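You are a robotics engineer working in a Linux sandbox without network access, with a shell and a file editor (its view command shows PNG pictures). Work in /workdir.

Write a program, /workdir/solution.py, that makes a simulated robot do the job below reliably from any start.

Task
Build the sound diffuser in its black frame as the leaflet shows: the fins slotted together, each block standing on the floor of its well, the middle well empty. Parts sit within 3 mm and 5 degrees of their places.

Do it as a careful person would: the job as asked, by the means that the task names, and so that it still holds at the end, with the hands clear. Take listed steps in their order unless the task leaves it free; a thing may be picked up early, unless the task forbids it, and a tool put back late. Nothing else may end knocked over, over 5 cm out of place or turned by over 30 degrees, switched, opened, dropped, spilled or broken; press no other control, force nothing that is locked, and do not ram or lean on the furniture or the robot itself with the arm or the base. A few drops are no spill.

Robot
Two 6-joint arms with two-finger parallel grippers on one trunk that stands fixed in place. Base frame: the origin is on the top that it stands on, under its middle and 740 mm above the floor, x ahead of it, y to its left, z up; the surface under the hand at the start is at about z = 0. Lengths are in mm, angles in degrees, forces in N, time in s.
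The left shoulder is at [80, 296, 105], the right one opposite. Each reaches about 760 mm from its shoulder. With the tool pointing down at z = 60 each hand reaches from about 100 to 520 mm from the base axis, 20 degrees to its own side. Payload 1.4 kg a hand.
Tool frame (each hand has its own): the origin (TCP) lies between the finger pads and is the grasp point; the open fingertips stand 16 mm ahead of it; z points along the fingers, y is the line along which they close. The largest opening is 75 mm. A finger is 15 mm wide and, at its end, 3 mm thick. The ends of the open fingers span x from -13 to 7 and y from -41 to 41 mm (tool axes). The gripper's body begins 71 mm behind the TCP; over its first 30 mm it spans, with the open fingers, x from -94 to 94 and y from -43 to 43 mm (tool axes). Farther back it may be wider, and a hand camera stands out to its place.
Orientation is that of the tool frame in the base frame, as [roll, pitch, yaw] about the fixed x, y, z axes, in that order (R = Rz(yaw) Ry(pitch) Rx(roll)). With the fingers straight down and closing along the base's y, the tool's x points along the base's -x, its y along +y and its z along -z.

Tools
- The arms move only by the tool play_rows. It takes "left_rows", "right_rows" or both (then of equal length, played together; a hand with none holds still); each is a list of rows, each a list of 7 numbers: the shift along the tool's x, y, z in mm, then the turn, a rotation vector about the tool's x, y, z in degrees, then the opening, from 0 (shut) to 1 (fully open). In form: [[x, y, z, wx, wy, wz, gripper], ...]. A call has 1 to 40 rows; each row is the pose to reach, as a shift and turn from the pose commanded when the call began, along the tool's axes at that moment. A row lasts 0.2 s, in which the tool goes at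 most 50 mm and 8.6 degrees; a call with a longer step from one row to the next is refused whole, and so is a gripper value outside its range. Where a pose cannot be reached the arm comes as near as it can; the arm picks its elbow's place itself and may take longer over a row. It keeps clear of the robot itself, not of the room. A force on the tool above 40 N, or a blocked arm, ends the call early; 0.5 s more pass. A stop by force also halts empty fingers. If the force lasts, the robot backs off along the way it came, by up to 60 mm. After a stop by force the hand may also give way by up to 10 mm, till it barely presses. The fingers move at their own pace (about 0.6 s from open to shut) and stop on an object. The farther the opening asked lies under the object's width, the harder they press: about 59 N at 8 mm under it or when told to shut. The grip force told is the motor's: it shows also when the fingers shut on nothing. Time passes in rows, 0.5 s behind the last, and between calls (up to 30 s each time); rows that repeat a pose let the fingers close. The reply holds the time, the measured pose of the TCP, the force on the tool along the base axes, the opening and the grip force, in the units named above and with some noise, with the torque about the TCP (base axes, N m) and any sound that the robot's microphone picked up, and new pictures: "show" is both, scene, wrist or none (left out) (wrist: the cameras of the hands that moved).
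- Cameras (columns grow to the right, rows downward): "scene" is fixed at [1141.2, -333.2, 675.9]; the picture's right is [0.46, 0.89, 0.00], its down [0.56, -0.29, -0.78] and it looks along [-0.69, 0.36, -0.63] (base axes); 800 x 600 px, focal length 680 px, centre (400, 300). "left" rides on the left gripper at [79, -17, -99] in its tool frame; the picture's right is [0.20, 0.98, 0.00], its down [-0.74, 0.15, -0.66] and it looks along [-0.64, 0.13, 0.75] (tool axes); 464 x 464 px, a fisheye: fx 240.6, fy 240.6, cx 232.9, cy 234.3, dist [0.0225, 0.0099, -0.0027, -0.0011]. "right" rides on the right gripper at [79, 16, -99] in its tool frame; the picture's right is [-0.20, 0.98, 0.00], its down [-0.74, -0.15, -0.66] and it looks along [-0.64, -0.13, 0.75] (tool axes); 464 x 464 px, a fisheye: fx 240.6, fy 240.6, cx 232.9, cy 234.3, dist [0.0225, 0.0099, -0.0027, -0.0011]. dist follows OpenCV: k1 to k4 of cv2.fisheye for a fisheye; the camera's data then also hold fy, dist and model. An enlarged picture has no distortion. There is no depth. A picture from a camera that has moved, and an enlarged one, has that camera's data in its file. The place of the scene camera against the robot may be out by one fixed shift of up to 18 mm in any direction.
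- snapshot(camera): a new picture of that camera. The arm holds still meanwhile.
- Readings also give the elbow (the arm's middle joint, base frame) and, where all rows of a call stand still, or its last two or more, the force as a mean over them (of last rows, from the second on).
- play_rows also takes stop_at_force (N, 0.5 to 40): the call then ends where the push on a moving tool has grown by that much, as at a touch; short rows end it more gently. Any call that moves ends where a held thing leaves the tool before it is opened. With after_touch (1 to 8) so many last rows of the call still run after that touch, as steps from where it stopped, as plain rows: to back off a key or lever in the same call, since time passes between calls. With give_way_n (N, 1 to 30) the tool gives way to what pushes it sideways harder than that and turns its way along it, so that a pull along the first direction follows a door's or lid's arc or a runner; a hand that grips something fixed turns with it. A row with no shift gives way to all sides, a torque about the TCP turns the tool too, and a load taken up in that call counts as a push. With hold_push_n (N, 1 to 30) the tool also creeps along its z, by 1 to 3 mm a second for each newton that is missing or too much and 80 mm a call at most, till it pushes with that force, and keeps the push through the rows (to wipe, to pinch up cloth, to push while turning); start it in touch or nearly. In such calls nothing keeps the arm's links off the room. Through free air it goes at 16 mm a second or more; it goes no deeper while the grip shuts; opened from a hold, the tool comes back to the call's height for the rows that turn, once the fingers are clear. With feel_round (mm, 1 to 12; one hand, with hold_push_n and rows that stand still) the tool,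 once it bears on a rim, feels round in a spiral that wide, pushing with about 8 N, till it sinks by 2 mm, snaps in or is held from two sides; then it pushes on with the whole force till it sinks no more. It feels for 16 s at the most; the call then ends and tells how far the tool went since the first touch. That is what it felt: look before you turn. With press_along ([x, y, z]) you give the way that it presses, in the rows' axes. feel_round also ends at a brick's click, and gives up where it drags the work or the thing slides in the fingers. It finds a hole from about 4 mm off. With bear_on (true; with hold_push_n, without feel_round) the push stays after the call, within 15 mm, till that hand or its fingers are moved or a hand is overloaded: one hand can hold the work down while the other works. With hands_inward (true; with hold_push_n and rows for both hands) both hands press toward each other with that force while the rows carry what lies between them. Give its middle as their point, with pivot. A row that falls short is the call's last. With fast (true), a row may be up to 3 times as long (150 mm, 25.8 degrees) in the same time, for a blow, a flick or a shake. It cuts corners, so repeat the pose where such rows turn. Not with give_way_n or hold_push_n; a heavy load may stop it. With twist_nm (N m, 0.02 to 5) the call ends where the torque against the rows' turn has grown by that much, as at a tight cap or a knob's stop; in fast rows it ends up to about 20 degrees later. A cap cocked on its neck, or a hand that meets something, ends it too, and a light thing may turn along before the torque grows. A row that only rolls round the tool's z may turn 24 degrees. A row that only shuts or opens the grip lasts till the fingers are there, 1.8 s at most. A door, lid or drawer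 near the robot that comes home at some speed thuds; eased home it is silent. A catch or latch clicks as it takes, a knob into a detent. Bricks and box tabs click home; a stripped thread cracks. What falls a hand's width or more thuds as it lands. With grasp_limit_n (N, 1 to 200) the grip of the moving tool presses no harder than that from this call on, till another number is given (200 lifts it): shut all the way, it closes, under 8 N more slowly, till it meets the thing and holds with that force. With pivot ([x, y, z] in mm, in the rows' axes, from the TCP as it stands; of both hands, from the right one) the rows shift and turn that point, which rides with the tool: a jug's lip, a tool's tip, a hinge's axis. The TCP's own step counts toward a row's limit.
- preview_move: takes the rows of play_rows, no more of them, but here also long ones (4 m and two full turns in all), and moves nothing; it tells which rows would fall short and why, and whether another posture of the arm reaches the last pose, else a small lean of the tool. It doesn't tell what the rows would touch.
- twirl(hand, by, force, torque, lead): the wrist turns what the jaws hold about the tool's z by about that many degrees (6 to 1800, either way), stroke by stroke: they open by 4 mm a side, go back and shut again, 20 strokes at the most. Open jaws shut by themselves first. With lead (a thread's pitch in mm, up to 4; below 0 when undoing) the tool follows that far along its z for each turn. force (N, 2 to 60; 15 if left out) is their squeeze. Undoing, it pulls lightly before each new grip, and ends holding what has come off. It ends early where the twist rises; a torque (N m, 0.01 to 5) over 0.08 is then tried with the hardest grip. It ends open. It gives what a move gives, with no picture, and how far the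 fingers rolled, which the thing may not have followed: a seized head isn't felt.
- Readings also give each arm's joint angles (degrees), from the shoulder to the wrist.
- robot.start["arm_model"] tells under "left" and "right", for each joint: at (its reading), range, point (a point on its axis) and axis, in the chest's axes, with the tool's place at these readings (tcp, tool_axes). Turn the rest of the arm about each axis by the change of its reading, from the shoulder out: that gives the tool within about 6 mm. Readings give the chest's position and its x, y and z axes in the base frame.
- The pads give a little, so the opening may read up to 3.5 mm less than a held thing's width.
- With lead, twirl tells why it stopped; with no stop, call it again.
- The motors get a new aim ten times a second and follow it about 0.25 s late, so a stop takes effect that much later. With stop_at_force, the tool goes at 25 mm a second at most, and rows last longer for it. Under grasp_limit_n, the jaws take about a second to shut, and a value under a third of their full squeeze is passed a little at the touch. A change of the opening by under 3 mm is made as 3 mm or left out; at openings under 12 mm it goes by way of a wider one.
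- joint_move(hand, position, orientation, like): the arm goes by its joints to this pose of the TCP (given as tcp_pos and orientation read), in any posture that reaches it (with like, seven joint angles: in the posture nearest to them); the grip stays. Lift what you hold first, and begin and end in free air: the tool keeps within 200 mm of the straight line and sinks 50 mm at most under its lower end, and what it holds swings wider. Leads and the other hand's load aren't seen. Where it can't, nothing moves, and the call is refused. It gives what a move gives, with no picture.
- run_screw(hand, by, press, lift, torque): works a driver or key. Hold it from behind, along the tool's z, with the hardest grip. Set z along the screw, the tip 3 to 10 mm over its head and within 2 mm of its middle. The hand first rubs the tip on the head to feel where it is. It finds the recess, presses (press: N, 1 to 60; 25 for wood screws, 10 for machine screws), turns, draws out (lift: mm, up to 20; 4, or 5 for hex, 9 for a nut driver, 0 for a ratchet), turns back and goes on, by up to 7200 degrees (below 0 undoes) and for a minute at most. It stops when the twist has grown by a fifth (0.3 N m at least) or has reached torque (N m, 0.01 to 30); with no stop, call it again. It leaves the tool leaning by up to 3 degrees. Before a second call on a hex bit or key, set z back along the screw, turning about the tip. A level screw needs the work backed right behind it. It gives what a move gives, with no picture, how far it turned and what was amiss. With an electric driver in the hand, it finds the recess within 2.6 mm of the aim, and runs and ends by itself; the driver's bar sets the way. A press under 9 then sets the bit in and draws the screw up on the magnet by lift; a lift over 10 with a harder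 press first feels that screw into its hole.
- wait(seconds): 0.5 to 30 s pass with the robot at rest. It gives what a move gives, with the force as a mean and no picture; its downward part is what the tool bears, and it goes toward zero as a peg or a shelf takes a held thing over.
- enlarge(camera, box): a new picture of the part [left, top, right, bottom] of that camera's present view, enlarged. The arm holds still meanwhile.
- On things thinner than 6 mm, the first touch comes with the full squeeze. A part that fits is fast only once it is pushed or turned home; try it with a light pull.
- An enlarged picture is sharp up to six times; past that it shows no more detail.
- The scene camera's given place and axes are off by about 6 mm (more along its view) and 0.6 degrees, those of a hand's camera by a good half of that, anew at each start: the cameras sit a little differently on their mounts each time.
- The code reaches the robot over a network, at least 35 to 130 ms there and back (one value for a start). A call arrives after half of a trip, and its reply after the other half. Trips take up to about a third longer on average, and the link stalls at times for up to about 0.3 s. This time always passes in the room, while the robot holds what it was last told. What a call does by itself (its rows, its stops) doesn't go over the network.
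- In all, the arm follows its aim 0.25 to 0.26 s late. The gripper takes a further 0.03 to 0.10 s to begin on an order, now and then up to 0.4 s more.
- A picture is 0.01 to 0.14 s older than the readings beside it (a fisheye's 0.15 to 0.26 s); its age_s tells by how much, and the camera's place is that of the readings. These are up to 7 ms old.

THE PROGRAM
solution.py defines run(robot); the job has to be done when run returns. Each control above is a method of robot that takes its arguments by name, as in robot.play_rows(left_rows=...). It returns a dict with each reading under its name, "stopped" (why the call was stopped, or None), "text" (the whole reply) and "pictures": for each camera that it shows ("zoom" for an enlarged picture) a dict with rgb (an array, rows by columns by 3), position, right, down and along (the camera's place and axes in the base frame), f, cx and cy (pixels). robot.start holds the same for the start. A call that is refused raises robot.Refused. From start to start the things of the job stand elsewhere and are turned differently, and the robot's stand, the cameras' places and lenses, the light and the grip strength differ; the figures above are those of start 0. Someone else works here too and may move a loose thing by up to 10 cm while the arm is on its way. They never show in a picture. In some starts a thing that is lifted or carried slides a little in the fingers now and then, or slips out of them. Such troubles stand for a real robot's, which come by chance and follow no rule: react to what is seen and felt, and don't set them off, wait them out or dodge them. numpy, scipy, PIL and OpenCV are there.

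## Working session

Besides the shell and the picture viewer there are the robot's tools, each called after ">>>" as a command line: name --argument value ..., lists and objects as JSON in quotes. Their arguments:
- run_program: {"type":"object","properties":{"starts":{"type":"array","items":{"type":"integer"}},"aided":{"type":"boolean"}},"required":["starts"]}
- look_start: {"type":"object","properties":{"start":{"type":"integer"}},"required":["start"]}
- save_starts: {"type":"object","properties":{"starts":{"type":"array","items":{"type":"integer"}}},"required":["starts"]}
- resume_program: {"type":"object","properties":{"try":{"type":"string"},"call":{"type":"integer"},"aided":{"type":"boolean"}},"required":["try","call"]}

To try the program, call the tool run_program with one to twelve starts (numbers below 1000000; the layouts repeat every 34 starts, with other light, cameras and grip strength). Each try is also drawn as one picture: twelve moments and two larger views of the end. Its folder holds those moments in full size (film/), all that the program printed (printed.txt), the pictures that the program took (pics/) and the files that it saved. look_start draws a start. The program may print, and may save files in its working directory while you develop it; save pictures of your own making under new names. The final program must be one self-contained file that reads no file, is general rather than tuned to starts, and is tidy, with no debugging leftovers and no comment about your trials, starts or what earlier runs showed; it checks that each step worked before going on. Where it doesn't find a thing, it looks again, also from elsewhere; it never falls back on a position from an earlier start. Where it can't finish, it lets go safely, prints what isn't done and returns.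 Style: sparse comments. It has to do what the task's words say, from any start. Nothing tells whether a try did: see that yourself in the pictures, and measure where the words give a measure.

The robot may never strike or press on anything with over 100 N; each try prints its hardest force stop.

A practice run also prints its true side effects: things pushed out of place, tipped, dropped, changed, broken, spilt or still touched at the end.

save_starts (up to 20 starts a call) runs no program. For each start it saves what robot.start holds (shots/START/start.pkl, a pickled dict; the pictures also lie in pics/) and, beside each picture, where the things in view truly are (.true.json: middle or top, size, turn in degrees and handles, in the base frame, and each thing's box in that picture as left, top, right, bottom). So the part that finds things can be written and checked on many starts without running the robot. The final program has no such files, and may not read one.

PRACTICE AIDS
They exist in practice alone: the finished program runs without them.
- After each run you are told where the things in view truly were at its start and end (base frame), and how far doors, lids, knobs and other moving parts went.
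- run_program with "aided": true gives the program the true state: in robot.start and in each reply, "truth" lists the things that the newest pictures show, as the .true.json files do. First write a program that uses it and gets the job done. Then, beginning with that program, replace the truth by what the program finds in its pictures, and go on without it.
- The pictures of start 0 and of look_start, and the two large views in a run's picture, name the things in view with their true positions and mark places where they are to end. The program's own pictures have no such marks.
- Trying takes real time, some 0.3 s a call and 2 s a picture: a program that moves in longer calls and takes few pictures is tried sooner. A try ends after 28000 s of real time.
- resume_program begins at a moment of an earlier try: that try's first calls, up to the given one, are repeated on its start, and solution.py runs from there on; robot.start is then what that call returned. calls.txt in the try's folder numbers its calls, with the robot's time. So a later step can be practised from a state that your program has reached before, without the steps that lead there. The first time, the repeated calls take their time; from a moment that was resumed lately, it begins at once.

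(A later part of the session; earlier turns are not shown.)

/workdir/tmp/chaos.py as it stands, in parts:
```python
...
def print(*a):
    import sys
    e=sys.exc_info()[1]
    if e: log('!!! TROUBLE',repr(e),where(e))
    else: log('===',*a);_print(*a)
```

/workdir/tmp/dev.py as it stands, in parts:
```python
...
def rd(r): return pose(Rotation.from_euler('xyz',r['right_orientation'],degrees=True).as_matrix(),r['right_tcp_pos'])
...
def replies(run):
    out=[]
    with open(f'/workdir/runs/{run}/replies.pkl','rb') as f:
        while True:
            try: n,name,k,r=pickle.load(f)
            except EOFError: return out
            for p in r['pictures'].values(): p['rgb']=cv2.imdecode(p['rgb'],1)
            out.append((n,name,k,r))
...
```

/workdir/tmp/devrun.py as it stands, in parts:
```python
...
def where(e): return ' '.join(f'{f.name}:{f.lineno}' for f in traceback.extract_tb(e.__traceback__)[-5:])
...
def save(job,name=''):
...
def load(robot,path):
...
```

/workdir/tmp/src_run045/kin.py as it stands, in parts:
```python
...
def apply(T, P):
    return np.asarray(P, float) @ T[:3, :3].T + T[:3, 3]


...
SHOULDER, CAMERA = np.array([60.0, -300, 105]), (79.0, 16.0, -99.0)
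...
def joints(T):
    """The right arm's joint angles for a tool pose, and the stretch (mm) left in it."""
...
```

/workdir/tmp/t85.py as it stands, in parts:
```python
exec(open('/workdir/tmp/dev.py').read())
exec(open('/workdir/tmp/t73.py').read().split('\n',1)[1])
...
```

```bash
cd /workdir && cat src/world.py src/find.py
```

```text
def adjoint(T):
    return about(T[:3, 3]) @ np.kron(np.eye(2), T[:3, :3])


def planar(x, y, yaw=0.0, z=0.0):
    return pose(rot(EZ, yaw), (x, y, z))


def yaw_of(T):
    return math.degrees(math.atan2(T[1, 0], T[0, 0]))


def untwist(T):
    return np.r_[T[:3, 3], np.radians(rotvec(T[:3, :3]))]


def variances(mm, degrees):
    return np.r_[np.ones(3) * mm, np.ones(3) * np.radians(degrees)] ** 2


def level_sigmas(T, mm, degrees):
    """Sigmas, along its own axes, of a thing that may shift and turn on a level surface."""
    up = np.rint(np.abs(T[2, :3]))
    return mm * (1 - up), degrees * up


def error_basis(q, play):
    """How far each joint truly stands from its reading: per offset, per give under weight and per backlash."""
    T, axes, points = chain(q)
    masses = [((points[1] + points[2]) / 2, 1.5), ((points[2] + points[3]) / 2, 1.0), (points[3], 0.45),
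              (points[4], 0.4), (apply(T, (-44, 0, -100)), 0.7)]
    torque = [sum(m * np.cross(p - points[i], -0.00981 * EZ) @ axes[i] for p, m in masses[max(i - 1, 0):]) for i in range(6)]
    return np.hstack([np.eye(6), np.diag(torque)[:, 1:], np.diag(-play)[:, [0, 4]]])


class Thing:
    """Something rigid at T in its parent's frame, or in the base frame if it has none."""

    def __init__(self, kind, T, parent=None):
        self.kind, self.T, self.parent, self.slot = kind, T, parent, None

    @property
    def place(self):
        return self.T if self.parent is None else self.parent.place @ self.T

    def rides_on(self, other):
        return self is other or self.parent is not None and self.parent.rides_on(other)


class World:
    """A Kalman filter over the arm's errors, the hand camera's mount and the places of all things."""

    WANDER = variances(1.1, 0.22)
    BIAS = 0.3

    def __init__(self, reading, mount):
        self.errors = np.r_[np.zeros(6), 0.03, 0.3, 0, 0, 0, 0.14, 0.07]
        self.P = np.diag(np.r_[0.01, 1.5, 2.5, 2, 1.5, 2, 0.1, 0.35, 0.5, 0.4, 0.4, 0.05, 0.05] ** 2)
        self.nodes, self.things, self.spare = [], [], []
        self.reading, self.gap = reading, 75.0
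        self.q, self.play = joints(reading)[0], np.zeros(6)
        self.stand = self.add('stand', planar(*SHOULDER[:2]), None, (0, 0, 6), (0.7, 0.9, 0))
        self.flange = Thing('flange', reading, self.stand)
        self.hand = self.add('hand', np.eye(4), self.flange, 0.9, 0.18)
        self.camera = self.add('camera', mount, self.hand, (3, 3, 5), 0.3)
        self.follow(reading)

    def add(self, kind, T, parent, mm, degrees):
        thing = Thing(kind, T, parent)
        if not self.spare:
            self.spare.append(slice(len(self.P), len(self.P) + 6))
            self.P = np.pad(self.P, (0, 6))
        thing.slot = self.spare.pop()
        self.nodes.append(thing)
        if kind in SHAPES:
            self.things.append(thing)
        self.put(thing, T, parent, mm, degrees)
        return thing

    def remove(self, thing):
        self.things.remove(thing)
        self.nodes.remove(thing)
        self.spare.append(thing.slot)

    def others(self, *things):
        return [t for t in self.things if not any(t.rides_on(thing) for thing in things)]

    def put(self, thing, T, parent, mm, degrees):
        """Give a thing a new place, with sigmas along its own axes."""
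        thing.T, thing.parent = T, parent
        self.P[thing.slot] = self.P[:, thing.slot] = 0
        self.loosen(thing, mm, degrees)

    def leave(self, thing, T, mm, degrees):
        """The hand has left a thing on the table at T, so the thing shares the hand's error."""
        self.put(thing, T, None, 0, 0)
        share = np.diag(np.concatenate((mm, degrees)) > 0) @ adjoint(inv(T)) @ self.jacobian(self.hand)
        self.P[thing.slot] = share @ self.P
        self.P[:, thing.slot] = self.P @ share.T
        self.loosen(thing, mm, degrees)

    def loosen(self, thing, mm, degrees):
        self.P[thing.slot, thing.slot] += np.diag(variances(mm, degrees))

    def pass_by(self, q):
        self.play = np.clip(self.play + (q - self.q) / 0.14, -1, 1)
        self.q = q

    def follow(self, reading):
        """Take in a new reading of the tool's pose."""
        step = inv(self.reading) @ reading
        way = np.linalg.norm(step[:3, 3]) + 3 * np.linalg.norm(rotvec(step[:3, :3]))
        keep, s = math.exp(-way / 200 - 0.05 * min(way / 3, 1)), self.hand.slot
        self.hand.T = twist(keep * untwist(self.hand.T))
        self.P[s] *= keep
        self.P[:, s] *= keep
        self.P[s, s] += (1 - keep ** 2) * np.diag(self.WANDER)
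        self.reading = reading
        self.pass_by(joints(reading)[0])
        self.basis = error_basis(self.q, self.play)
        self.place_flange()

    def place_flange(self):
        T, axes, points = chain(self.q + self.basis @ self.errors)
        self.base = self.stand.T @ planar(*-SHOULDER[:2])
        self.flange.T = planar(*-SHOULDER[:2]) @ T
        self.arm_jacobian = adjoint(self.base) @ np.radians(np.vstack([np.cross(points, axes).T, axes.T])) @ self.basis

    def readings_for(self, T):
        """The joint readings at which the tool truly stands at T, with the backlash as it lies now."""
        keep = math.exp(-np.linalg.norm(T[:3, 3] - self.hand.place[:3, 3]) / 200)
        q = true = joints(inv(self.base) @ T @ twist(-keep * untwist(self.hand.T)))[0]
        for _ in range(2):
            q = true - error_basis(q, self.play) @ self.errors
        return q

    def jacobian(self, thing):
        J = np.zeros((6, len(self.P)))
        while thing is not None:
            if thing is self.flange:
                J[:, :len(self.errors)] = self.arm_jacobian
            else:
                J[:, thing.slot] = adjoint(thing.place)
            thing = thing.parent
        return J

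    def shift(self, x):
        self.errors = self.errors + x[:len(self.errors)]
        for node in self.nodes:
            node.T = node.T @ twist(x[node.slot])
        self.place_flange()

    def view(self, pic):
        view = View(pic)
        view.T = self.camera.place
        return view

    def bodies(self, things=None):
        return [(t.place, SHAPES[t.kind], MATERIAL[t.kind]) for t in (self.things if things is None else things)] + [
            (self.hand.place, hand_solids(self.gap, 1.0), 'hand')]

    def noise(self, view, T, solids):
        """What it does to a fit that a body's edges all lie a part of a pixel off."""
        corners = apply(T, np.concatenate([s.corners for s in solids]))
        ray = corners.mean(0) - view.T[:3, 3]
        far, size = np.linalg.norm(ray), np.linalg.norm(corners.std(0))
        mm = self.BIAS * far / view.f
        axes = np.linalg.svd(ray[None])[2].T
        return spread(pose(axes, corners.mean(0)), (mm * far / size, mm, mm), math.degrees(mm / size))

    def fit(self, view, thing, doubt=None):
        """Fit a thing, with what rides on it, to the picture. The belief stays as it is.

        A doubt is how far the thing may have moved: mm and degrees along its own axes or, as plain numbers, on the level."""
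        view.T = self.camera.place
        if doubt and np.isscalar(doubt[0]):
            doubt = level_sigmas(thing.place, *doubt)
        if thing is self.hand:
            bodies, moving = [(thing.place, tip_solids(self.gap), 'black')], [0]
        else:
            bodies = self.bodies()
            moving = [i for i, t in enumerate(self.things) if t.rides_on(thing)]
        H = self.jacobian(thing) - self.jacobian(self.camera)
        noise = self.noise(view, *bodies[moving[0]][:2])
        S = H @ self.P @ H.T + noise
        if doubt is not None:
            S = S + spread(thing.place, *doubt)
        fit = Fit(view, bodies, moving, S)
        fit.thing, fit.noise, fit.doubt = thing, noise, doubt
        return fit

    def believe(self, fit):
        thing, I = fit.thing, np.eye(6)
        if fit.doubt is not None:
            self.loosen(thing, *fit.doubt)
        seen = inv(self.camera.place) @ fit.D @ thing.place
        blur = adjoint(fit.D @ thing.place).T @ np.linalg.inv(I + fit.info @ fit.noise)
        info, pull = blur @ fit.info @ adjoint(fit.D @ thing.place), blur @ fit.pull
        done = np.zeros(len(self.P))
        for _ in range(4):
            H = adjoint(inv(thing.place)) @ (self.jacobian(thing) - self.jacobian(self.camera))
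            gain = self.P @ H.T @ np.linalg.inv(I + info @ H @ self.P @ H.T)
            miss = untwist(inv(thing.place) @ self.camera.place @ seen)
            step = gain @ (pull + info @ (miss + H @ done)) - done
            self.shift(step)
            done += step
        self.P = self.P - gain @ info @ H @ self.P
        self.P = (self.P + self.P.T) / 2

    def best_fit(self, view, thing, doubt=None, gain=0.03):
        """The doubt counts only if it makes the fit better by the gain."""
        fits = [self.fit(view, thing)] + ([self.fit(view, thing, doubt)] if doubt else [])
        return max(fits, key=lambda f: f.quality - gain * bool(f.doubt))

    def accept(self, view, fit, least):
        if fit.quality > least:
            self.believe(fit)
        view.T = self.camera.place
        return fit.quality > least

    def observe(self, view, thing, least=0.25, doubt=None, gain=0.03):
        return self.accept(view, self.best_fit(view, thing, doubt, gain), least)

    def seek(self, view, thing, guesses, least, doubt=None):
        """Take in a thing that stands near one of these places in its parent's frame, but not inside another thing."""
        old, fits = thing.T, []
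        for thing.T in guesses:
            fit = self.fit(view, thing, doubt)
            fit.quality *= room([fit.D @ thing.place], core(thing.kind), self.others(thing), False) > 0
            fits.append((fit, thing.T))
        fit, T = max(fits, key=lambda f: f[0].quality)
        thing.T = T if fit.quality > least else old
        # A guess comes from the picture, so it must tell nothing about the arm.
        fit.doubt = doubt and tuple(5 * np.array(d) for d in fit.doubt)
        return self.accept(view, fit, least)
BOX_EDGES = np.array([s for s in np.ndindex(3, 3, 3) if s.count(1) == 1]) - 1


def covered(view, bodies):
    """Which pixels show one of these bodies."""
    w, h = view.size // 3
    uv = (np.stack(np.meshgrid(np.arange(w), np.arange(h)), -1).reshape(-1, 2) + 0.5) * view.size / (w, h) - 0.5
    hit = cast(view.T[:3, 3], view.rays(uv), bodies)[0][:, 0] >= 0
    mask = np.float32(hit | ~view.shows(uv, 0)).reshape(h, w)
    return cv2.resize(mask, tuple(view.size)) > 0.4


def likeness(view):
    """For each material, how likely each pixel shows it. Tones count from the table's, the bluest thing in sight."""
    tone = tones(view.rgb)
    lit = tone[tone[..., 0] > 3.8]
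    tone = tone - np.median(lit[lit[:, 1] < np.percentile(lit[:, 1], 8) + 0.08], 0)
    odds = {m: np.exp(-0.5 * (((tone - t) / (0.38, 0.07 + 0.07 * t[1], 0.035 + 0.12 * abs(t[2]))) ** 2).sum(2))
            for m, t in TONE.items()}
    total = sum(odds.values()) + 0.01
    return {m: np.float32(odd / total) for m, odd in odds.items()}


def lookup(view, image, P):
    uv = np.rint(view.project(P)).astype(int)
    return image[np.clip(uv[..., 1], 0, image.shape[0] - 1), np.clip(uv[..., 0], 0, image.shape[1] - 1)]


def fill_score(view, like, axes, centres, half, band):
    """How well boxes with these axes and centres fill an outline of their colour."""
    points = BOX_EDGES[:, None] + (BOX_EDGES == 0)[:, None] * np.array([-0.75, -0.25, 0.25, 0.75])[:, None]
    outline = ((view.T[:3, 3] - centres)[:, None] @ axes * BOX_EDGES > half).sum(2) == 1
    inner, outer = (lookup(view, like, centres[:, None, None] + (points * h) @ axes.swapaxes(1, 2)[:, None]).mean(2)
                    for h in (np.maximum(half - band, 0), half + band))
    return ((inner - 0.7 * outer) * outline).sum(1) / np.maximum(outline.sum(1), 1)


def spot(view, like, hidden, size, band, area):
    """Scores and poses on the table where a box of this size fills an outline of its colour."""
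    half = np.array(size) / 2
    like = np.where(hidden, np.float32(0.4), like)
    centres = np.array([(x, y, half[2]) for x in np.arange(*area[:2], band) for y in np.arange(*area[2:], band)])
    centres = centres[view.shows(view.project(centres)) & (lookup(view, cv2.blur(like * ~hidden, (5, 5)), centres) > 0.35)]
    found = []
    for yaw in np.arange(0, 90 if size[0] == size[1] else 180, 90 / math.ceil(max(half[:2]) * 1.6 / band)):
        score = fill_score(view, like, rot(EZ, yaw)[None], centres, half, band)
        found += [(s, *c[:2], yaw) for s, c in zip(score, centres) if s > 0.25]
    best = []
    for f in sorted(found, reverse=True):
        if all(math.dist(f[1:3], b[1:3]) > max(min(half[:2]), 15) for b in best):
            best.append(f)
    return [(score, planar(x, y, yaw)) for score, x, y, yaw in best]


def spot_tumbled(sights, size, area):
    """The score and pose of a box that may lie anyhow, from several views, each with the likeness of its colour."""
    rng, half = np.random.default_rng(0), np.array(size) / 2
    grid = np.mgrid[area[0]:area[1]:8, area[2]:area[3]:8, half.min():150:8].reshape(3, -1).T
    votes = sum(lookup(view, cv2.blur(like, (9, 9)), grid) for view, like in sights)
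    centres = np.repeat(grid[np.argsort(-votes)[:300]], 12, 0)
    turns = Rotation.from_quat(rng.standard_normal((len(centres), 4)))
    for step in (10, 8, 6, 5, 4, 3, 2, 1.5, 1, 0):
        score = np.mean([fill_score(view, like, turns.as_matrix(), centres, half, max(step, 3.5)) for view, like in sights], 0)
        best = np.repeat(np.argsort(-score)[:100], 15)
        centres = centres[best] + rng.normal(0, step / 2, (len(best), 3))
        turns = Rotation.from_rotvec(rng.normal(0, step / 40, (len(best), 3))) * turns[best]
    return score.max(), pose(turns[0].as_matrix(), centres[0]) @ planar(0, 0, 0, -half[2])


def spot_leaflet(view, like):
    """The score and pose of the leaning leaflet, by the white border along its foot and up its sides."""
    lean = pose(rot(EX, -30))
    border = np.array([(x, 0, 0, 0, 0, 1) for x in range(-180, 181, 40)] + [(210 * s, 0, z, -s, 0, 0) for s in (-1, 1) for z in (15, 35, 55)])
    feet = np.array([(x, y, 0) for x in range(400, 850, 6) for y in range(0, 300, 4)])
    best = []
    for yaw in range(-40, 41, 2):
        inner, outer = (lookup(view, like, feet[:, None] + apply(planar(0, 0, yaw) @ lean, border[:, :3] + d * border[:, 3:])) for d in (5, -6))
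        score = (inner - outer).mean(1)
        best.append((score.max(), planar(*feet[score.argmax(), :2], yaw) @ lean))
    return max(best, key=lambda b: b[0])
```

```bash
cd /workdir && cat src/view.py; cat tmp/devrun.py; cat tmp/chaos.py; cat tmp/resume.sh; cat tmp/story.sh
```

```text
def tones(rgb):
    """Log brightness, warmth and greenness; a colour cast only shifts them."""
    r, g, b = np.moveaxis(np.log(np.asarray(rgb, np.float32) + 8), -1, 0)
    return np.stack([(r + g + b) / 3, r - b, g - (r + b) / 2], -1)


TONES = np.array(list(TONE.values()) + [TONE['black']])


class View:
    """A picture with its lens and its camera pose T."""

    def __init__(self, pic):
        self.rgb = cv2.GaussianBlur(np.asarray(pic['rgb'], np.float32), (0, 0), 0.7)
        u, _, vt = np.linalg.svd(np.stack([pic['right'], pic['down'], pic['along']], 1))
        self.T = pose(u @ vt, pic['position'])
        self.f, self.centre = float(pic['f']), np.array([pic['cx'], pic['cy']]) - 0.5
        self.dist = pic.get('dist')
        self.size = np.array(self.rgb.shape[1::-1])

    def bent(self, angle):
        return angle * (1 + sum(k * angle ** (2 * i + 2) for i, k in enumerate(self.dist)))

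    def project(self, P):
        C = apply(inv(self.T), P)
        if self.dist is None:
            return self.centre + self.f * C[..., :2] / np.maximum(C[..., 2:], 1e-3)
        r = np.hypot(C[..., 0], C[..., 1]) + 1e-9
        angle = np.minimum(np.arctan2(r, C[..., 2]), 1.5)
        return self.centre + self.f * C[..., :2] * (self.bent(angle) / r)[..., None]

    def rays(self, uv):
        xy = (np.asarray(uv, float) - self.centre) / self.f
        r = np.linalg.norm(xy, axis=-1, keepdims=True) + 1e-9
        angle = np.arctan(r)
        if self.dist is not None:
            angle = r
            for _ in range(5):
                angle = angle * r / self.bent(angle)
        return np.concatenate([xy / r * np.sin(angle), np.cos(angle)], -1) @ self.T[:3, :3].T

    def shows(self, uv, border=3):
        ok = ((uv > border) & (uv < self.size - 1 - border)).all(-1)
        if self.dist is not None:
            ok &= np.linalg.norm(uv - self.centre, axis=-1) < 1.1 * self.f - border
        return ok

    def sample(self, uv):
        return cv2.remap(self.rgb, np.float32(uv[..., 0]), np.float32(uv[..., 1]), cv2.INTER_LINEAR,
                         borderMode=cv2.BORDER_REPLICATE)


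def cast(origin, dirs, bodies):
    """For each ray: the index of the body and solid that it meets first, the distance and the face's plane."""
    best = np.full(len(dirs), 1e5)
    hit = np.full((len(dirs), 2), -1)
    plane = np.tile([0.0, 0, 1, 0], (len(dirs), 1))
    for b, (T, solids, _) in enumerate(bodies):
        o, local = apply(inv(T), origin), dirs @ T[:3, :3]
        for s, solid in enumerate(solids):
            to = solid.corners - o
            to /= np.linalg.norm(to, axis=1, keepdims=True)
            mid = to.mean(0)
            idx = np.nonzero(local @ mid >= (to @ mid).min() - 1e-9 if (to @ mid).min() > 0 else best > 0)[0]
            if not len(idx):
                continue
            slope = local[idx] @ solid.n.T + 1e-12
            t = (solid.d - solid.n @ o) / slope
            enter = np.where(slope < 0, t, -1e9)
            face, near = enter.argmax(1), enter.max(1)
            ok = (near < np.where(slope > 0, t, 1e9).min(1)) & (near > 0) & (near < best[idx])
            idx, face = idx[ok], face[ok]
            best[idx], hit[idx] = near[ok], (b, s)
            n = solid.n[face] @ T[:3, :3].T
            plane[idx] = np.column_stack([n, solid.d[face] + n @ T[:3, 3]])
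    return hit, best, plane


class Edges:
    """Points on the visible edges of some bodies, and how much the picture looks like an edge beside each."""

    def __init__(self, view, bodies, wanted, reach, spacing=4.0):
        P, along, owner = [], [], []
        for b in wanted:
            T, solids, _ = bodies[b]
            E = apply(T, np.concatenate([s.edges for s in solids]))
            which = np.concatenate([[i] * len(s.edges) for i, s in enumerate(solids)])
            d = E[:, 1] - E[:, 0]
            px = np.linalg.norm(np.diff(view.project(E), axis=1)[:, 0], axis=1)
            count = np.minimum(px / spacing, np.linalg.norm(d, axis=1) / 1.5).astype(int)
            k = np.repeat(np.arange(len(E)), count)
            at = (np.arange(len(k)) - np.repeat(np.cumsum(count) - count, count) + 0.5) / count[k]
            P.append(E[k, 0] + d[k] * at[:, None])
            along.append(d[k] / np.linalg.norm(d[k], axis=1, keepdims=True))
            owner.append(np.column_stack([np.full(len(k), b), which[k]]))
        P, along, owner = map(np.concatenate, (P, along, owner))
        uv = view.project(P)
        keep = view.shows(uv, 5)
        P, along, owner, uv = P[keep], along[keep], owner[keep], uv[keep]
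        t = view.project(P + 0.1 * along) - uv
        t /= np.linalg.norm(t, axis=1, keepdims=True) + 1e-12
        n = np.column_stack([-t[:, 1], t[:, 0]])
        material = np.array([MATERIALS.index(m) for _, _, m in bodies] + [0])
        (h0, _, f0), (h1, _, f1) = (cast(view.T[:3, 3], view.rays(uv + s * n), bodies) for s in (-1.6, 1.6))
        m0, m1 = material[h0[:, 0]], material[h1[:, 0]]
        own = [(h == owner).all(1) & (np.abs((f[:, :3] * P).sum(1) - f[:, 3]) < 0.01) for h, f in ((h0, f0), (h1, f1))]
        alike = (m0 == m1) & ((f0[:, :3] * f1[:, :3]).sum(1) > 0.9)
        keep = (own[0] | own[1]) & ~alike & (np.maximum(m0, m1) < MATERIALS.index('hand'))
        self.P, self.body, self.uv, self.n = P[keep], owner[keep, 0], uv[keep], n[keep]
        self.outline = (m0 != m1)[keep]
        self.reach = reach
        self.slope = np.stack([((view.project(self.P + 0.05 * e) - self.uv) * self.n).sum(1) / 0.05 for e in np.eye(3)], 1)
        self.score = self.offset = np.zeros((0, 2 * reach + 1))
        if keep.any():
            self.measure(view, t[keep], (TONES[m1] - TONES[m0])[keep])

    def measure(self, view, t, step):
        s = np.arange(-self.reach - 3, self.reach + 4)
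        line = self.uv[:, None] + s[:, None] * self.n[:, None]
        rgb = np.mean([view.sample(line + k * t[:, None]) for k in (-2, -1, 0, 1, 2)], 0)
        rise = np.linalg.norm(rgb[:, 2:] - rgb[:, :-2], axis=2)
        a, b, c = rise[:, 1:-3], rise[:, 2:-2], rise[:, 3:-1]
        peak = (b > a) & (b >= c) & view.shows(line[:, 3:-3])
        self.offset = s[3:-3] + np.where(peak, 0.5 * (a - c) / np.minimum(a - 2 * b + c, -1e-6), 0)
        tone = tones(rgb)
        change = (tone[:, 5:-1] - tone[:, 1:-5]) * (0.45, 1, 1.5)
        want = step * (0.45, 1, 1.5)
        match = (change * want[:, None]).sum(2) / ((want ** 2).sum(1)[:, None] + 1e-6)
        contrast = b / (rgb[:, 3:-3].mean(2) + 25)
        self.score = peak * np.where(self.outline[:, None], np.clip(match * 1.5, 0, 1) * contrast / (contrast + 0.05),
                                     0.6 * contrast ** 2 / (contrast ** 2 + 0.12 ** 2))

    def nearest(self, expect, width):
        """The best edge near the expected offsets: its offset and its weight."""
        w = self.score * np.exp(-0.5 * ((self.offset - expect[:, None]) / np.reshape(width, (-1, 1))) ** 2)
        k = w.argmax(1)
        rows = np.arange(len(k))
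        return self.offset[rows, k], w[rows, k]

    def shifts(self):
        """Pixels across each edge for a twist (mm, radians about the base origin) of its body."""
        return np.column_stack([self.slope, np.cross(self.P, self.slope)])


def twist(d):
    return pose(Rotation.from_rotvec(d[3:]).as_matrix(), d[:3])


def about(p):
    """Maps a twist about the point p to the same twist about the base origin."""
    A = np.eye(6)
    A[:3, 3:] = np.cross(p, np.eye(3)).T
    return A


def spread(T, mm, degrees):
    """Covariance of a twist about the base origin, from sigmas along the axes of the pose T."""
    A = about(T[:3, 3]) @ np.kron(np.eye(2), T[:3, :3])
    return A @ np.diag(np.r_[np.ones(3) * mm, np.ones(3) * np.radians(degrees)] ** 2 + 1e-12) @ A.T


def search(edges, J, start, root, rng):
    """Best parameters for edges that lie J.z off, by a population that narrows down on the picture's edges."""
    reach = edges.reach
    pick = rng.permutation(len(J))[:350]
    J, score = J[pick], np.pad(edges.score[pick], ((0, 0), (1, 1)))
    rows = np.arange(len(J))[:, None]
    Z = start + rng.standard_normal((1500, J.shape[1])) @ root.T
    width = max(reach / 8, 1.5)
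    while True:
        table = np.zeros_like(score)
        for k in range(-int(2 * width), int(2 * width) + 1):
            table = np.maximum(table, np.roll(score, k, 1) * math.exp(-0.5 * (k / width) ** 2))
        table[:, [0, -1]] = 0
        for _ in range(2):
            at = np.clip(np.rint(J @ Z.T).astype(int) + reach + 1, 0, 2 * reach + 2)
            value = table[rows, at].mean(0) - 0.002 * (Z ** 2).sum(1)
            Z = Z[np.argsort(-value)[:60]]
            step = np.linalg.cholesky(np.linalg.inv(J.T @ J / len(J) / (0.7 * width) ** 2 + 4 * np.linalg.inv(root @ root.T)))
            Z = np.vstack([Z, np.repeat(Z, 14, 0) + rng.standard_normal((840, J.shape[1])) @ step.T])
        if width <= 1.5:
            return Z[:60]
        width = max(width / 1.6, 1.5)


def settle(edges, J, z, base, widths):
    """Weighted least squares on the nearest edges; z is whitened, so its prior is the unit ball."""
    for width in widths:
        offset, w = edges.nearest(J @ (z - base), width)
        w = w * min(1.0, 120 / (w.sum() + 1e-9)) / (0.8 * width) ** 2
        info = (J.T * w) @ J
        z = np.linalg.solve(info + np.eye(len(z)), (J.T * w) @ (offset + J @ base))
    return z, info, edges.nearest(J @ (z - base), 1.2)[1]


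class Fit:
    """The rigid move D of the wanted bodies that lays their edges on those of the picture."""

    def __init__(self, view, bodies, wanted, cov):
        rng = np.random.default_rng(0)
        pivot = np.mean([bodies[b][0][:3, 3] for b in wanted], 0)
        back = np.linalg.inv(about(pivot))
        L = np.linalg.cholesky(back @ cov @ back.T + 1e-10 * np.eye(6))
        z, root = np.zeros(6), 1.4 * np.eye(6)
        self.D, self.quality, self.count = np.eye(4), 0.0, 0
        edges = Edges(view, bodies, wanted, 1)
        for turn in range(4):
            if len(edges.P) < 8:
                return
            J = edges.shifts() @ about(pivot) @ L
            reach = int(np.clip(2.6 * np.percentile(np.linalg.norm(J @ root, axis=1), 75), 4, 70))
            moved = [(self.D @ T if b in wanted else T, s, m) for b, (T, s, m) in enumerate(bodies)]
            edges = Edges(view, moved, wanted, reach)
            if len(edges.P) < 8:
                return
            J, base = edges.shifts() @ about(pivot) @ L, z
            starts = [z]
            if reach > 5:
                starts += list(base + search(edges, J, np.zeros(6), root, rng)[:48:6])
            tries = [settle(edges, J, s, base, (2.5, 1.8, 1.2, 1.0)) for s in starts]
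            z, info, w = max(tries, key=lambda t: t[2].mean() - 0.002 * t[0] @ t[0])
            self.D = pose(None, pivot) @ twist(L @ z) @ pose(None, -pivot)
            moved_px = np.abs(J @ (z - base)).mean()
            root = np.linalg.cholesky(np.linalg.inv(J.T @ J / len(J) / (0.5 + 0.08 * moved_px) ** 2 + np.eye(6)))
            if moved_px < 1.0 and reach < 12:
                break
        self.quality, self.count = float(w.mean()) * (len(w) >= 12), len(w)
        W = np.linalg.inv(about(pivot) @ L)
        self.info, self.pull = W.T @ info @ W, W.T @ z

import pickle,time,traceback,os
np.set_printoptions(precision=2,suppress=True,linewidth=200)
_log=open('log.txt','w',buffering=1)
_print=print
def log(*a): _print(*a,file=_log)
def draw(view,bodies,name,sc=2):
    e=Edges(view,bodies,range(len(bodies)-1),3,4) if len(bodies)>1 else None
    im=(255*(view.rgb[:,:,::-1]/255.)**.75).astype(np.uint8);im=cv2.resize(im,None,fx=sc,fy=sc,interpolation=cv2.INTER_CUBIC)
    if e and len(e.P):
        for u,k in zip(e.uv,e.nearest(np.zeros(len(e.P)),1.2)[1]): cv2.circle(im,tuple(np.int32(((u+.5)*sc-.5)*16)),16,(0,255,0) if k>.25 else (0,0,255),-1,cv2.LINE_AA,4)
    cv2.imwrite(name+'.jpg',im)
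_rec=open('replies.pkl','wb')
def record(n,name,k,r):
    r=dict(r);r['pictures']={c:{**p,'rgb':cv2.imencode('.png',np.asarray(p['rgb'],np.uint8))[1]} for c,p in (r.get('pictures') or {}).items() if c!='left'}
    pickle.dump((n,name,k,r),_rec);_rec.flush()
def where(e): return ' '.join(f'{f.name}:{f.lineno}' for f in traceback.extract_tb(e.__traceback__)[-5:])
class Counter:
    """counts calls, logs them"""
    def __init__(s,robot,n=0): s.robot,s.n,s.start,s.Refused=robot,n,robot.start,robot.Refused;s.last=robot.start;record(n,'start',{},robot.start)
    def __getattr__(s,name):
        def call(**k):
            flush()
            r=getattr(s.robot,name)(**k);s.n+=1;_N[0]=s.n;s.last=r;record(s.n,name,k,r)
            if 'show' not in k and 'right_ft_force' in r:
                log(f"#{s.n} t{r.get('t',0):.0f} {name} {len(k.get('right_rows',[]))} {[(a,b) for a,b in k.items() if 'rows' not in a and b!=200] or ''} F",np.array(r['right_ft_force']),'gap',r['right_finger_gap'],r['right_gripper_force'],r['stopped'] or '',*[l for l in r['text'].split('\n') if 'sound' in l.lower() or 'heard' in l.lower()])
            return r
        return call
_pending=[];_J=[]
def flush():
    while _pending:
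        n,v,w=_pending.pop();v.T=w.camera.place
        if DRAW: draw(v,w.bodies(),f'v{n:03d}')
DRAW=True
import collections
_look=Arm.look
def look(self):
    v=_look(self);_pending.append((self.robot.n,v,self.world));log(f'#{self.robot.n} look at',self.place[:3,3]);return v
Arm.look=look
_fit=World.fit
def fit(self,view,thing,*a,**k):
    f=_fit(self,view,thing,*a,**k)
    log(f'     fit {thing.kind}{"?" if f.doubt else ""} q{f.quality:.2f} n{f.count}',apply(f.D,thing.place[:3,3])-thing.place[:3,3],rotvec(f.D[:3,:3]));return f
World.fit=fit
_line=Arm.line
def line(self,*poses,**k):
    ok=_line(self,*poses,**k);log('     line to',poses[-1][:3,3],'miss',self.place[:3,3]-poses[-1][:3,3],rotvec(self.place[:3,:3]@poses[-1][:3,:3].T));return ok
Arm.line=line
def save(job,name=''):
    flush();r=job.arm.robot;job.arm.robot=None
    state={k:([] if k=='sights' else v) for k,v in job.__dict__.items()}
    def plain(o,seen):
        if isinstance(o,tuple): return tuple(plain(v,seen) for v in o)
        if isinstance(o,(Thing,World,Arm,View)):
            if id(o) not in seen: seen[id(o)]=d={'__c':type(o).__name__};d.update({k:plain(v,seen) for k,v in o.__dict__.items()})
            return seen[id(o)]
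        if isinstance(o,list): return [plain(v,seen) for v in o]
        if isinstance(o,dict): return {k:plain(v,seen) for k,v in o.items()}
        return o
    pickle.dump(plain(state,{}),open(f'state{r.n:03d}.pkl','wb'));job.arm.robot=r;log(f'=== saved {r.n} {name}')
def load(robot,path):
    def build(o,seen):
        if isinstance(o,dict) and '__c' in o:
            if id(o) not in seen:
                seen[id(o)]=x=object.__new__(globals()[o['__c']]);x.__dict__.update({k:build(v,seen) for k,v in o.items() if k!='__c'})
            return seen[id(o)]
        if isinstance(o,(list,tuple)): return type(o)([build(v,seen) for v in o])
        if isinstance(o,dict): return {k:build(v,seen) for k,v in o.items()}
        return o
    job=object.__new__(Job);job.__dict__.update(build(pickle.load(open('/workdir/runs/'+path,'rb')),{}))
    job.sights=[];job.arm.robot=Counter(robot,int(path[-7:-4]));return job
_run=run
def main(robot): _run(Counter(robot))
def run(robot):
    t=time.time()
    try: main(robot)
    except Exception as e: log('!!! END',repr(e),where(e));print('END',repr(e),where(e))
    flush();log('real',time.time()-t,'cpu',time.process_time())
_watch=Job.watch
def rel(job,fin):
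    if not job.empty_seats(): return
    D=inv(job.frame.place@job.empty_seats()[0][1])@fin.place
    if fin.kind in LENGTH:
        h=LENGTH[fin.kind]/2;log('   REL near',apply(D,(-h,0,0))+(h,0,0),'far',apply(D,(h,0,0))-(h,0,0),'roll',rotvec(D[:3,:3])[0].round(2))
    else:
        log('   REL',D[:3,3],min((rotvec((D@q)[:3,:3]) for q in QUARTERS),key=np.linalg.norm))
def watch(self,thing,*a):
    r=_watch(self,thing,*a);rel(self,thing);return r
Job.watch=watch
def traced(name,keep=False):
    f=getattr(Job,name)
    def g(self,*a,**k):
        log(f'=== {name}',*[x if isinstance(x,str) else (x.kind,x.place[:3,3]) if isinstance(x,Thing) else x[:3,3] for x in a if isinstance(x,(str,Thing)) or getattr(x,'shape',0)==(4,4)])
        r=f(self,*a,**k)
        if keep: save(self,keep)
        return r
    setattr(Job,name,g)
for _n in ('fill_well','fill_grooves','set_aside','move_frame','put_down','put_block','stand_fin','grip_middle','draw_fin','push_home','dig_out'): traced(_n)
traced('release','in')
_survey=Job.survey
def survey(self):
    _survey(self);log('=== survey missing',[k for k in [*LENGTH,*HEIGHT] for _ in range(self.missing(k))],'not upright',[(t.kind,t.place[:3,3]) for t in self.world.things if t.place[2,2]<.8],'frame',self.frame.place[:2,3]);save(self,'survey')
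Job.survey=survey
_creep=Arm.creep
def creep(self,*P):
    _creep(self,*P);T=P[-1];log('     crept miss',self.place[:3,3]-T[:3,3],rotvec(self.place[:3,:3]@T[:3,:3].T),'stretch',round(joints(T)[1],1))
Arm.creep=creep
_seek=World.seek
def seek(self,view,thing,guesses,*a,**k):
    World.fit=quiet;_q.clear();old=thing.T
    try: ok=_seek(self,view,thing,guesses,*a,**k)
    finally: World.fit=fit
    log(f'     seek {thing.kind} {ok}',' '.join(f'{100*q:.0f}' for q in _q),'from',old[:3,3],'to',thing.T[:3,3],rotvec(thing.T[:3,:3]));return ok
_q=[]
def quiet(self,*a,**k):
    f=_fit(self,*a,**k);_q.append(f.quality);return f
World.seek=seek
def truth_of(r,word): return [(np.round(t['centre']),t.get('turn',t.get('yaw'))) for t in (r.get('truth') or []) if word in t['name']]
_recover=Job.recover
def recover(self):
    save(self,'trouble');self.arm.robot.snapshot(camera='scene');_recover(self)
Job.recover=recover
def print(*a):
    import sys
    e=sys.exc_info()[1]
    if e: log('!!! TROUBLE',repr(e),where(e));_print(_N[0],str(a[0])[:70])
    else: log('===',*a);_print(*a)
_N=[0]
traced('find_seated');traced('find_fin');traced('find_tumbled')
def drop_at(job,kind,T):
    """dev: take a block and let it fall from the pose T"""
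    b=job.loose(kind)[0];p=job.pick_grips(b);pl={}
    for t in p:
        for side in sides(kind):
            G=T@side@block_hold(kind,t)
            if G[2,2]<-.3 and easy([G,raised(G,25)]) and room([G],hand_points(56),job.world.others(b))>3: pl[t]=(abs(joints(G)[0][5]),side)
    job.take_block(b,p,pl);job.arm.travel(job.carry(b,T),24);job.arm.grip(60);job.world.remove(b);raise Trouble('dev drop')


CHAOS_KINDS,CHAOS_P,CHAOS_FROM=list(HEIGHT),0.3,0.45
_rng=[]
_travel,_armrun=Arm.travel,Arm.run
_drop=[False];_dropped=set()
def travel(self,*a,**k):
    if not _rng: _rng.append(np.random.default_rng(int(abs(np.sum(self.robot.start['right_tcp_pos']))*1000)))
    n=sum(t.parent is not None and t.parent.kind=='frame' for t in self.world.things)
    _drop[0]=bool(self.load and self.load.kind in CHAOS_KINDS and n not in _dropped and _rng[0].random()<CHAOS_P)
    if _drop[0]: _dropped.add(n)
    try: return _travel(self,*a,**k)
    finally: _drop[0]=False
def armrun(self,way,*a,**k):
    if not _drop[0]: return _armrun(self,way,*a,**k)
    _drop[0]=False
    _armrun(self,way[:max(1,round(len(way)*_rng[0].uniform(CHAOS_FROM,1)))],*a,**k)
    log('=== DEV DROP',self.load.kind,self.load.place[:3,3])
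    self.grip(self.world.gap+10);self.grip(0)
    raise Trouble('dev drop')
Arm.travel,Arm.run=travel,armrun
def print(*a):
    import sys
    e=sys.exc_info()[1]
    if e: log('!!! TROUBLE',repr(e),where(e))
    else: log('===',*a);_print(*a)
#!/bin/bash
# resume.sh RUN CALL 'step expression (uses job)' [seats left at which to stop]
cd /workdir
cat > tmp/res.py <<F


def main(robot):
    job=load(robot,'$1/state$(printf %03d $2).pkl')
    rel_=Job.release
    def release(self,*a):
        rel_(self,*a)
        if len(self.empty_seats())<=${4:--1}: self.arm.travel(LOOKOUTS[0]);raise RuntimeError('enough')
    Job.release=release
    def step():
        $3
    job.finish(step);print('left',len(job.empty_seats()))
F
./build.sh tmp/devrun.py tmp/res.py
#!/bin/bash
# story.sh RUN: short account of drops and recoveries
grep "DEV DROP\|!!!\|=== survey\|=== dig_out\|=== find_\|=== put_block\|saved.*in$" /workdir/runs/$1/log.txt | sed "s/array//g; s/\.[0-9]*//g; s/  */ /g; s/=== //; s/!!! TROUBLE Trouble//; s/) [a-z_]*:[0-9].*/)/; s/survey missing/S/; s/not upright/L/; s/ frame \[.*//; s/saved \([0-9]*\) in/ok\1/; s/('dev drop')//; s/DEV DROP/\nDROP/; s/put_block ([^)]*))/put/; s/dig_out ([^)]*))/dig/; s/'//g" | tr '\n' '~' | sed 's/~~/\n/g; s/~/ /g' | sed 's/\(ok[0-9]*\)\( ok[0-9]*\)*/\1/g' | grep . | cut -c1-${2:-330}
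```

```bash
cd /workdir && ls runs | tail -30; cat tmp/dev.py; grep -n "meet the robot" runs/*/log.txt | cut -c1-220 | head -20
```

```text
045_start154
045_start155
045_start156
045_start157
045_start158
045_start159
045_start160
045_start161
045_start179
046_start162
046_start163
046_start164
046_start165
046_start166
046_start168
046_start169
046_start170
046_start171
046_start172
046_start173
046_start174
047_start163
048_start103
048_start121
048_start122
048_start124
048_start125
048_start35
048_start41
048_start69
import json,pickle,os,sys,glob
for _f in ('kin','shapes','view','world','find','space','arm','job'): exec(compile(open(f'/workdir/src/{_f}.py').read(),_f+'.py','exec'))
np.set_printoptions(precision=2,suppress=True,linewidth=200)
def loadpic(f):
    j=json.load(open(f+'.json'));j['rgb']=cv2.imread(f+'.png')[:,:,::-1];return j
def body(kind,T): return (T,SHAPES[kind],MATERIAL[kind])
def draw(view,e,sc=2,g=0.7,w=None):
    im=(255*(view.rgb[:,:,::-1]/255.)**g).astype(np.uint8);im=cv2.resize(im,None,fx=sc,fy=sc,interpolation=cv2.INTER_CUBIC)
    if w is None: w=e.nearest(np.zeros(len(e.P)),1.2)[1]
    for u,k in zip(e.uv,w): cv2.circle(im,tuple(np.int32(((u+.5)*sc-.5)*16)),16,(0,255,0) if k>.25 else (0,0,255),-1,cv2.LINE_AA,4)
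    return im
def fitcam(view,bodies,wanted,reaches=(30,20,12,6,4,3),extra=None):
    for reach in reaches:
        e=Edges(view,bodies,wanted,reach);c=e.P.mean(0)
        J=np.column_stack([e.slope,np.cross(e.P-c,e.slope)]);d=np.zeros(6)
        for wd in (reach/1.5,reach/2,reach/3,reach/3):
            o,w=e.nearest(J@d,wd)
            d=np.linalg.solve((J.T*w)@J+np.diag([1e-2]*3+[1e2]*3),(J.T*w)@o)
        view.T=inv(pose(None,c)@twist(d)@pose(None,-c))@view.T
    e=Edges(view,bodies,wanted,4);o,w=e.nearest(np.zeros(len(e.P)),1.5)
    return e,np.sqrt((w*o*o).sum()/w.sum()),w.mean()
def rd(r): return pose(Rotation.from_euler('xyz',r['right_orientation'],degrees=True).as_matrix(),r['right_tcp_pos'])
def truth(s):
    T={}
    for c in ('scene','left','right'):
        j=json.load(open(f'/workdir/shots/{s%34}/pics/000_{c}.true.json'))
        for t in (j if isinstance(j,list) else j.get('things',j)): T[(t['name'],round(t['centre'][0]),round(t['centre'][1]))]=t
    return list(T.values())
def overlay(view,bodies,sc=1.5,g=.75):
    return draw(view,Edges(view,bodies,range(len(bodies)-1),3,4),sc,g)
def state(path):
    def build(o,seen):
        if isinstance(o,dict) and '__c' in o:
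            if id(o) not in seen:
                seen[id(o)]=x=object.__new__(globals()[o['__c']]);x.__dict__.update({k:build(v,seen) for k,v in o.items() if k!='__c'})
            return seen[id(o)]
        if isinstance(o,(list,tuple)): return type(o)([build(v,seen) for v in o])
        if isinstance(o,dict): return {k:build(v,seen) for k,v in o.items()}
        return o
    job=object.__new__(Job);job.__dict__.update(build(pickle.load(open('/workdir/runs/'+path,'rb')),{}));return job
def replies(run):
    out=[]
    with open(f'/workdir/runs/{run}/replies.pkl','rb') as f:
        while True:
            try: n,name,k,r=pickle.load(f)
            except EOFError: return out
            for p in r['pictures'].values(): p['rgb']=cv2.imdecode(p['rgb'],1)
            out.append((n,name,k,r))
def scatter(sets,xr,yr,title='',w=380,h=300):
    im=np.full((h,w,3),255,np.uint8)
    X=lambda x:int((x-xr[0])/(xr[1]-xr[0])*w);Y=lambda y:int(h-(y-yr[0])/(yr[1]-yr[0])*h)
    for v in np.arange(math.ceil(yr[0]),yr[1],max(1,round((yr[1]-yr[0])/8))): cv2.line(im,(0,Y(v)),(w,Y(v)),(220,220,220));cv2.putText(im,f'{v:g}',(2,Y(v)),0,.35,(0,0,0))
    for v in np.linspace(*xr,5)[1:-1]: cv2.line(im,(X(v),0),(X(v),h),(220,220,220));cv2.putText(im,f'{v:.3g}',(X(v),h-4),0,.35,(0,0,0))
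    for (x,y),c in zip(sets,[(0,0,255),(0,160,0),(255,0,0),(0,0,0),(0,160,255),(200,0,200)]*5):
        for a,b in zip(x,y): cv2.circle(im,(X(a),Y(b)),2,c,-1)
    cv2.putText(im,title,(30,14),0,.45,(0,0,0));cv2.rectangle(im,(0,0),(w-1,h-1),(0,0,0));return im
```

```bash
cd /workdir && grep -n "robot's body\|robot.s body" runs/*/log.txt | cut -c1-260 | head -20; cat > tmp/t90.py <<'E'
exec(open('/workdir/tmp/dev.py').read())
import re
for run in sorted(glob.glob('/workdir/runs/04[5-8]_*')):
    run=os.path.basename(run)
    try: R=replies(run)
    except Exception as e: continue
    for n,name,k,r in R:
        if 'body' in r.get('text','') and name!='start':
            T=rd(r);c=apply(T,CAMERA)
            print(run,n,T[:3,3],'cam',c,'camxy',math.dist(c[:2],SHOULDER[:2]),joints(T)[0],[l for l in r['text'].split('\n') if 'body' in l][0][:200])
E
python tmp/t90.py
```

```text
048_start103 623 [ 216.6 -149.9   38.9] cam [ 107.34 -207.39   71.38] camxy 104.00966221638446 [ 47.67 -35.54 153.31  26.43  97.64   9.77] right hand out of reach, approached as far as the arm can: row 4 (row 4: the arm would meet the robot's body; short by 9.0 mm and 0.0 degrees)
048_start103 636 [ 216.7 -149.7   38.3] cam [ 107.23 -207.17   70.09] camxy 104.14924942532576 [ 47.93 -35.69 153.63  26.01  97.98   9.86] right hand out of reach, approached as far as the arm can: row 4 (row 4: the arm would meet the robot's body; short by 11.0 mm and 0.0 degrees)
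048_start103 649 [ 216.8 -150.8   38.8] cam [ 107.12 -207.64   71.01] camxy 103.6890116823145 [ 47.71 -35.73 153.44  26.45  97.99   9.95] right hand out of reach, approached as far as the arm can: row 3 (row 3: the arm would meet the robot's body; short by 4.0 mm and 0.0 degrees)
048_start103 662 [ 216.8 -150.1   39.6] cam [ 106.76 -206.66   71.05] camxy 104.3949622653735 [ 48.39 -35.82 153.39  26.43  98.82  10.32] right hand out of reach, approached as far as the arm can: row 3 (row 3: the arm would meet the robot's body; short by 4.0 mm and 0.0 degrees)
048_start103 675 [ 216.1 -150.7   39.4] cam [ 106.64 -208.21   71.16] camxy 102.95623219549847 [ 47.91 -36.14 153.54  26.56  98.01   9.77] right hand out of reach, approached as far as the arm can: row 3 (row 3: the arm would meet the robot's body; short by 3.0 mm and 0.0 degrees)
```

```bash
cd /workdir && cat > tmp/t91.py <<'E'
exec(open('/workdir/tmp/dev.py').read())
P=[]
for run in sorted(glob.glob('/workdir/runs/04[1-8]_*')):
    try: f=open(run+'/replies.pkl','rb')
    except Exception: continue
    while True:
        try: n,name,k,r=pickle.load(f)
        except Exception: break
        if 'right_tcp_pos' in r:
            T=rd(r);c=apply(T,CAMERA);P.append((*c,'body' in r.get('text','') and name!='start',joints(T)[0][2]))
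P=np.array(P);np.save('/workdir/tmp/cams.npy',P)
d=np.hypot(P[:,0]-60,P[:,1]+300)
for z0 in range(20,200,20):
    m=(P[:,2]>=z0)&(P[:,2]<z0+20)&(P[:,3]==0)
    if m.any():
        i=np.argsort(np.where(m,d,1e9))[:1]
        j=np.argsort(np.where(m,P[:,0],1e9))[:1]
        print(z0,m.sum(),'nearest',d[i],P[i],'least x',P[j])
E
python tmp/t91.py
```

```text
20 985 nearest [121.08] [[ 160.77 -232.88   36.13    0.    165.08]] least x [[ 160.77 -232.88   36.13    0.    165.08]]
40 903 nearest [129.1] [[ 186.58 -274.6    47.02    0.    151.95]] least x [[ 147.31 -141.57   44.8     0.    144.83]]
60 412 nearest [102.16] [[ 106.38 -208.98   70.31    0.    153.62]] least x [[  89.71 -148.34   69.11    0.    158.98]]
80 344 nearest [102.67] [[ 105.2  -207.82   87.48    0.    150.11]] least x [[ 85.65  17.78  89.15   0.   117.8 ]]
100 887 nearest [101.35] [[ 122.77 -220.44  100.31    0.    143.9 ]] least x [[  50.01 -151.96  100.19    0.    140.8 ]]
120 1775 nearest [95.36] [[ 145.51 -257.78  133.96    0.    134.09]] least x [[ -34.55 -145.03  133.96    0.    136.31]]
140 2158 nearest [100.35] [[ 158.68 -281.74  152.19    0.    133.27]] least x [[ -34.63 -146.05  159.15    0.    131.03]]
160 2293 nearest [95.82] [[ 146.02 -257.79  169.41    0.    127.11]] least x [[ -35.06 -142.74  177.4     0.    126.74]]
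180 1426 nearest [98.27] [[ 150.71 -262.19  191.26    0.    121.75]] least x [[-15.44 -38.98 188.36   0.   107.33]]
```

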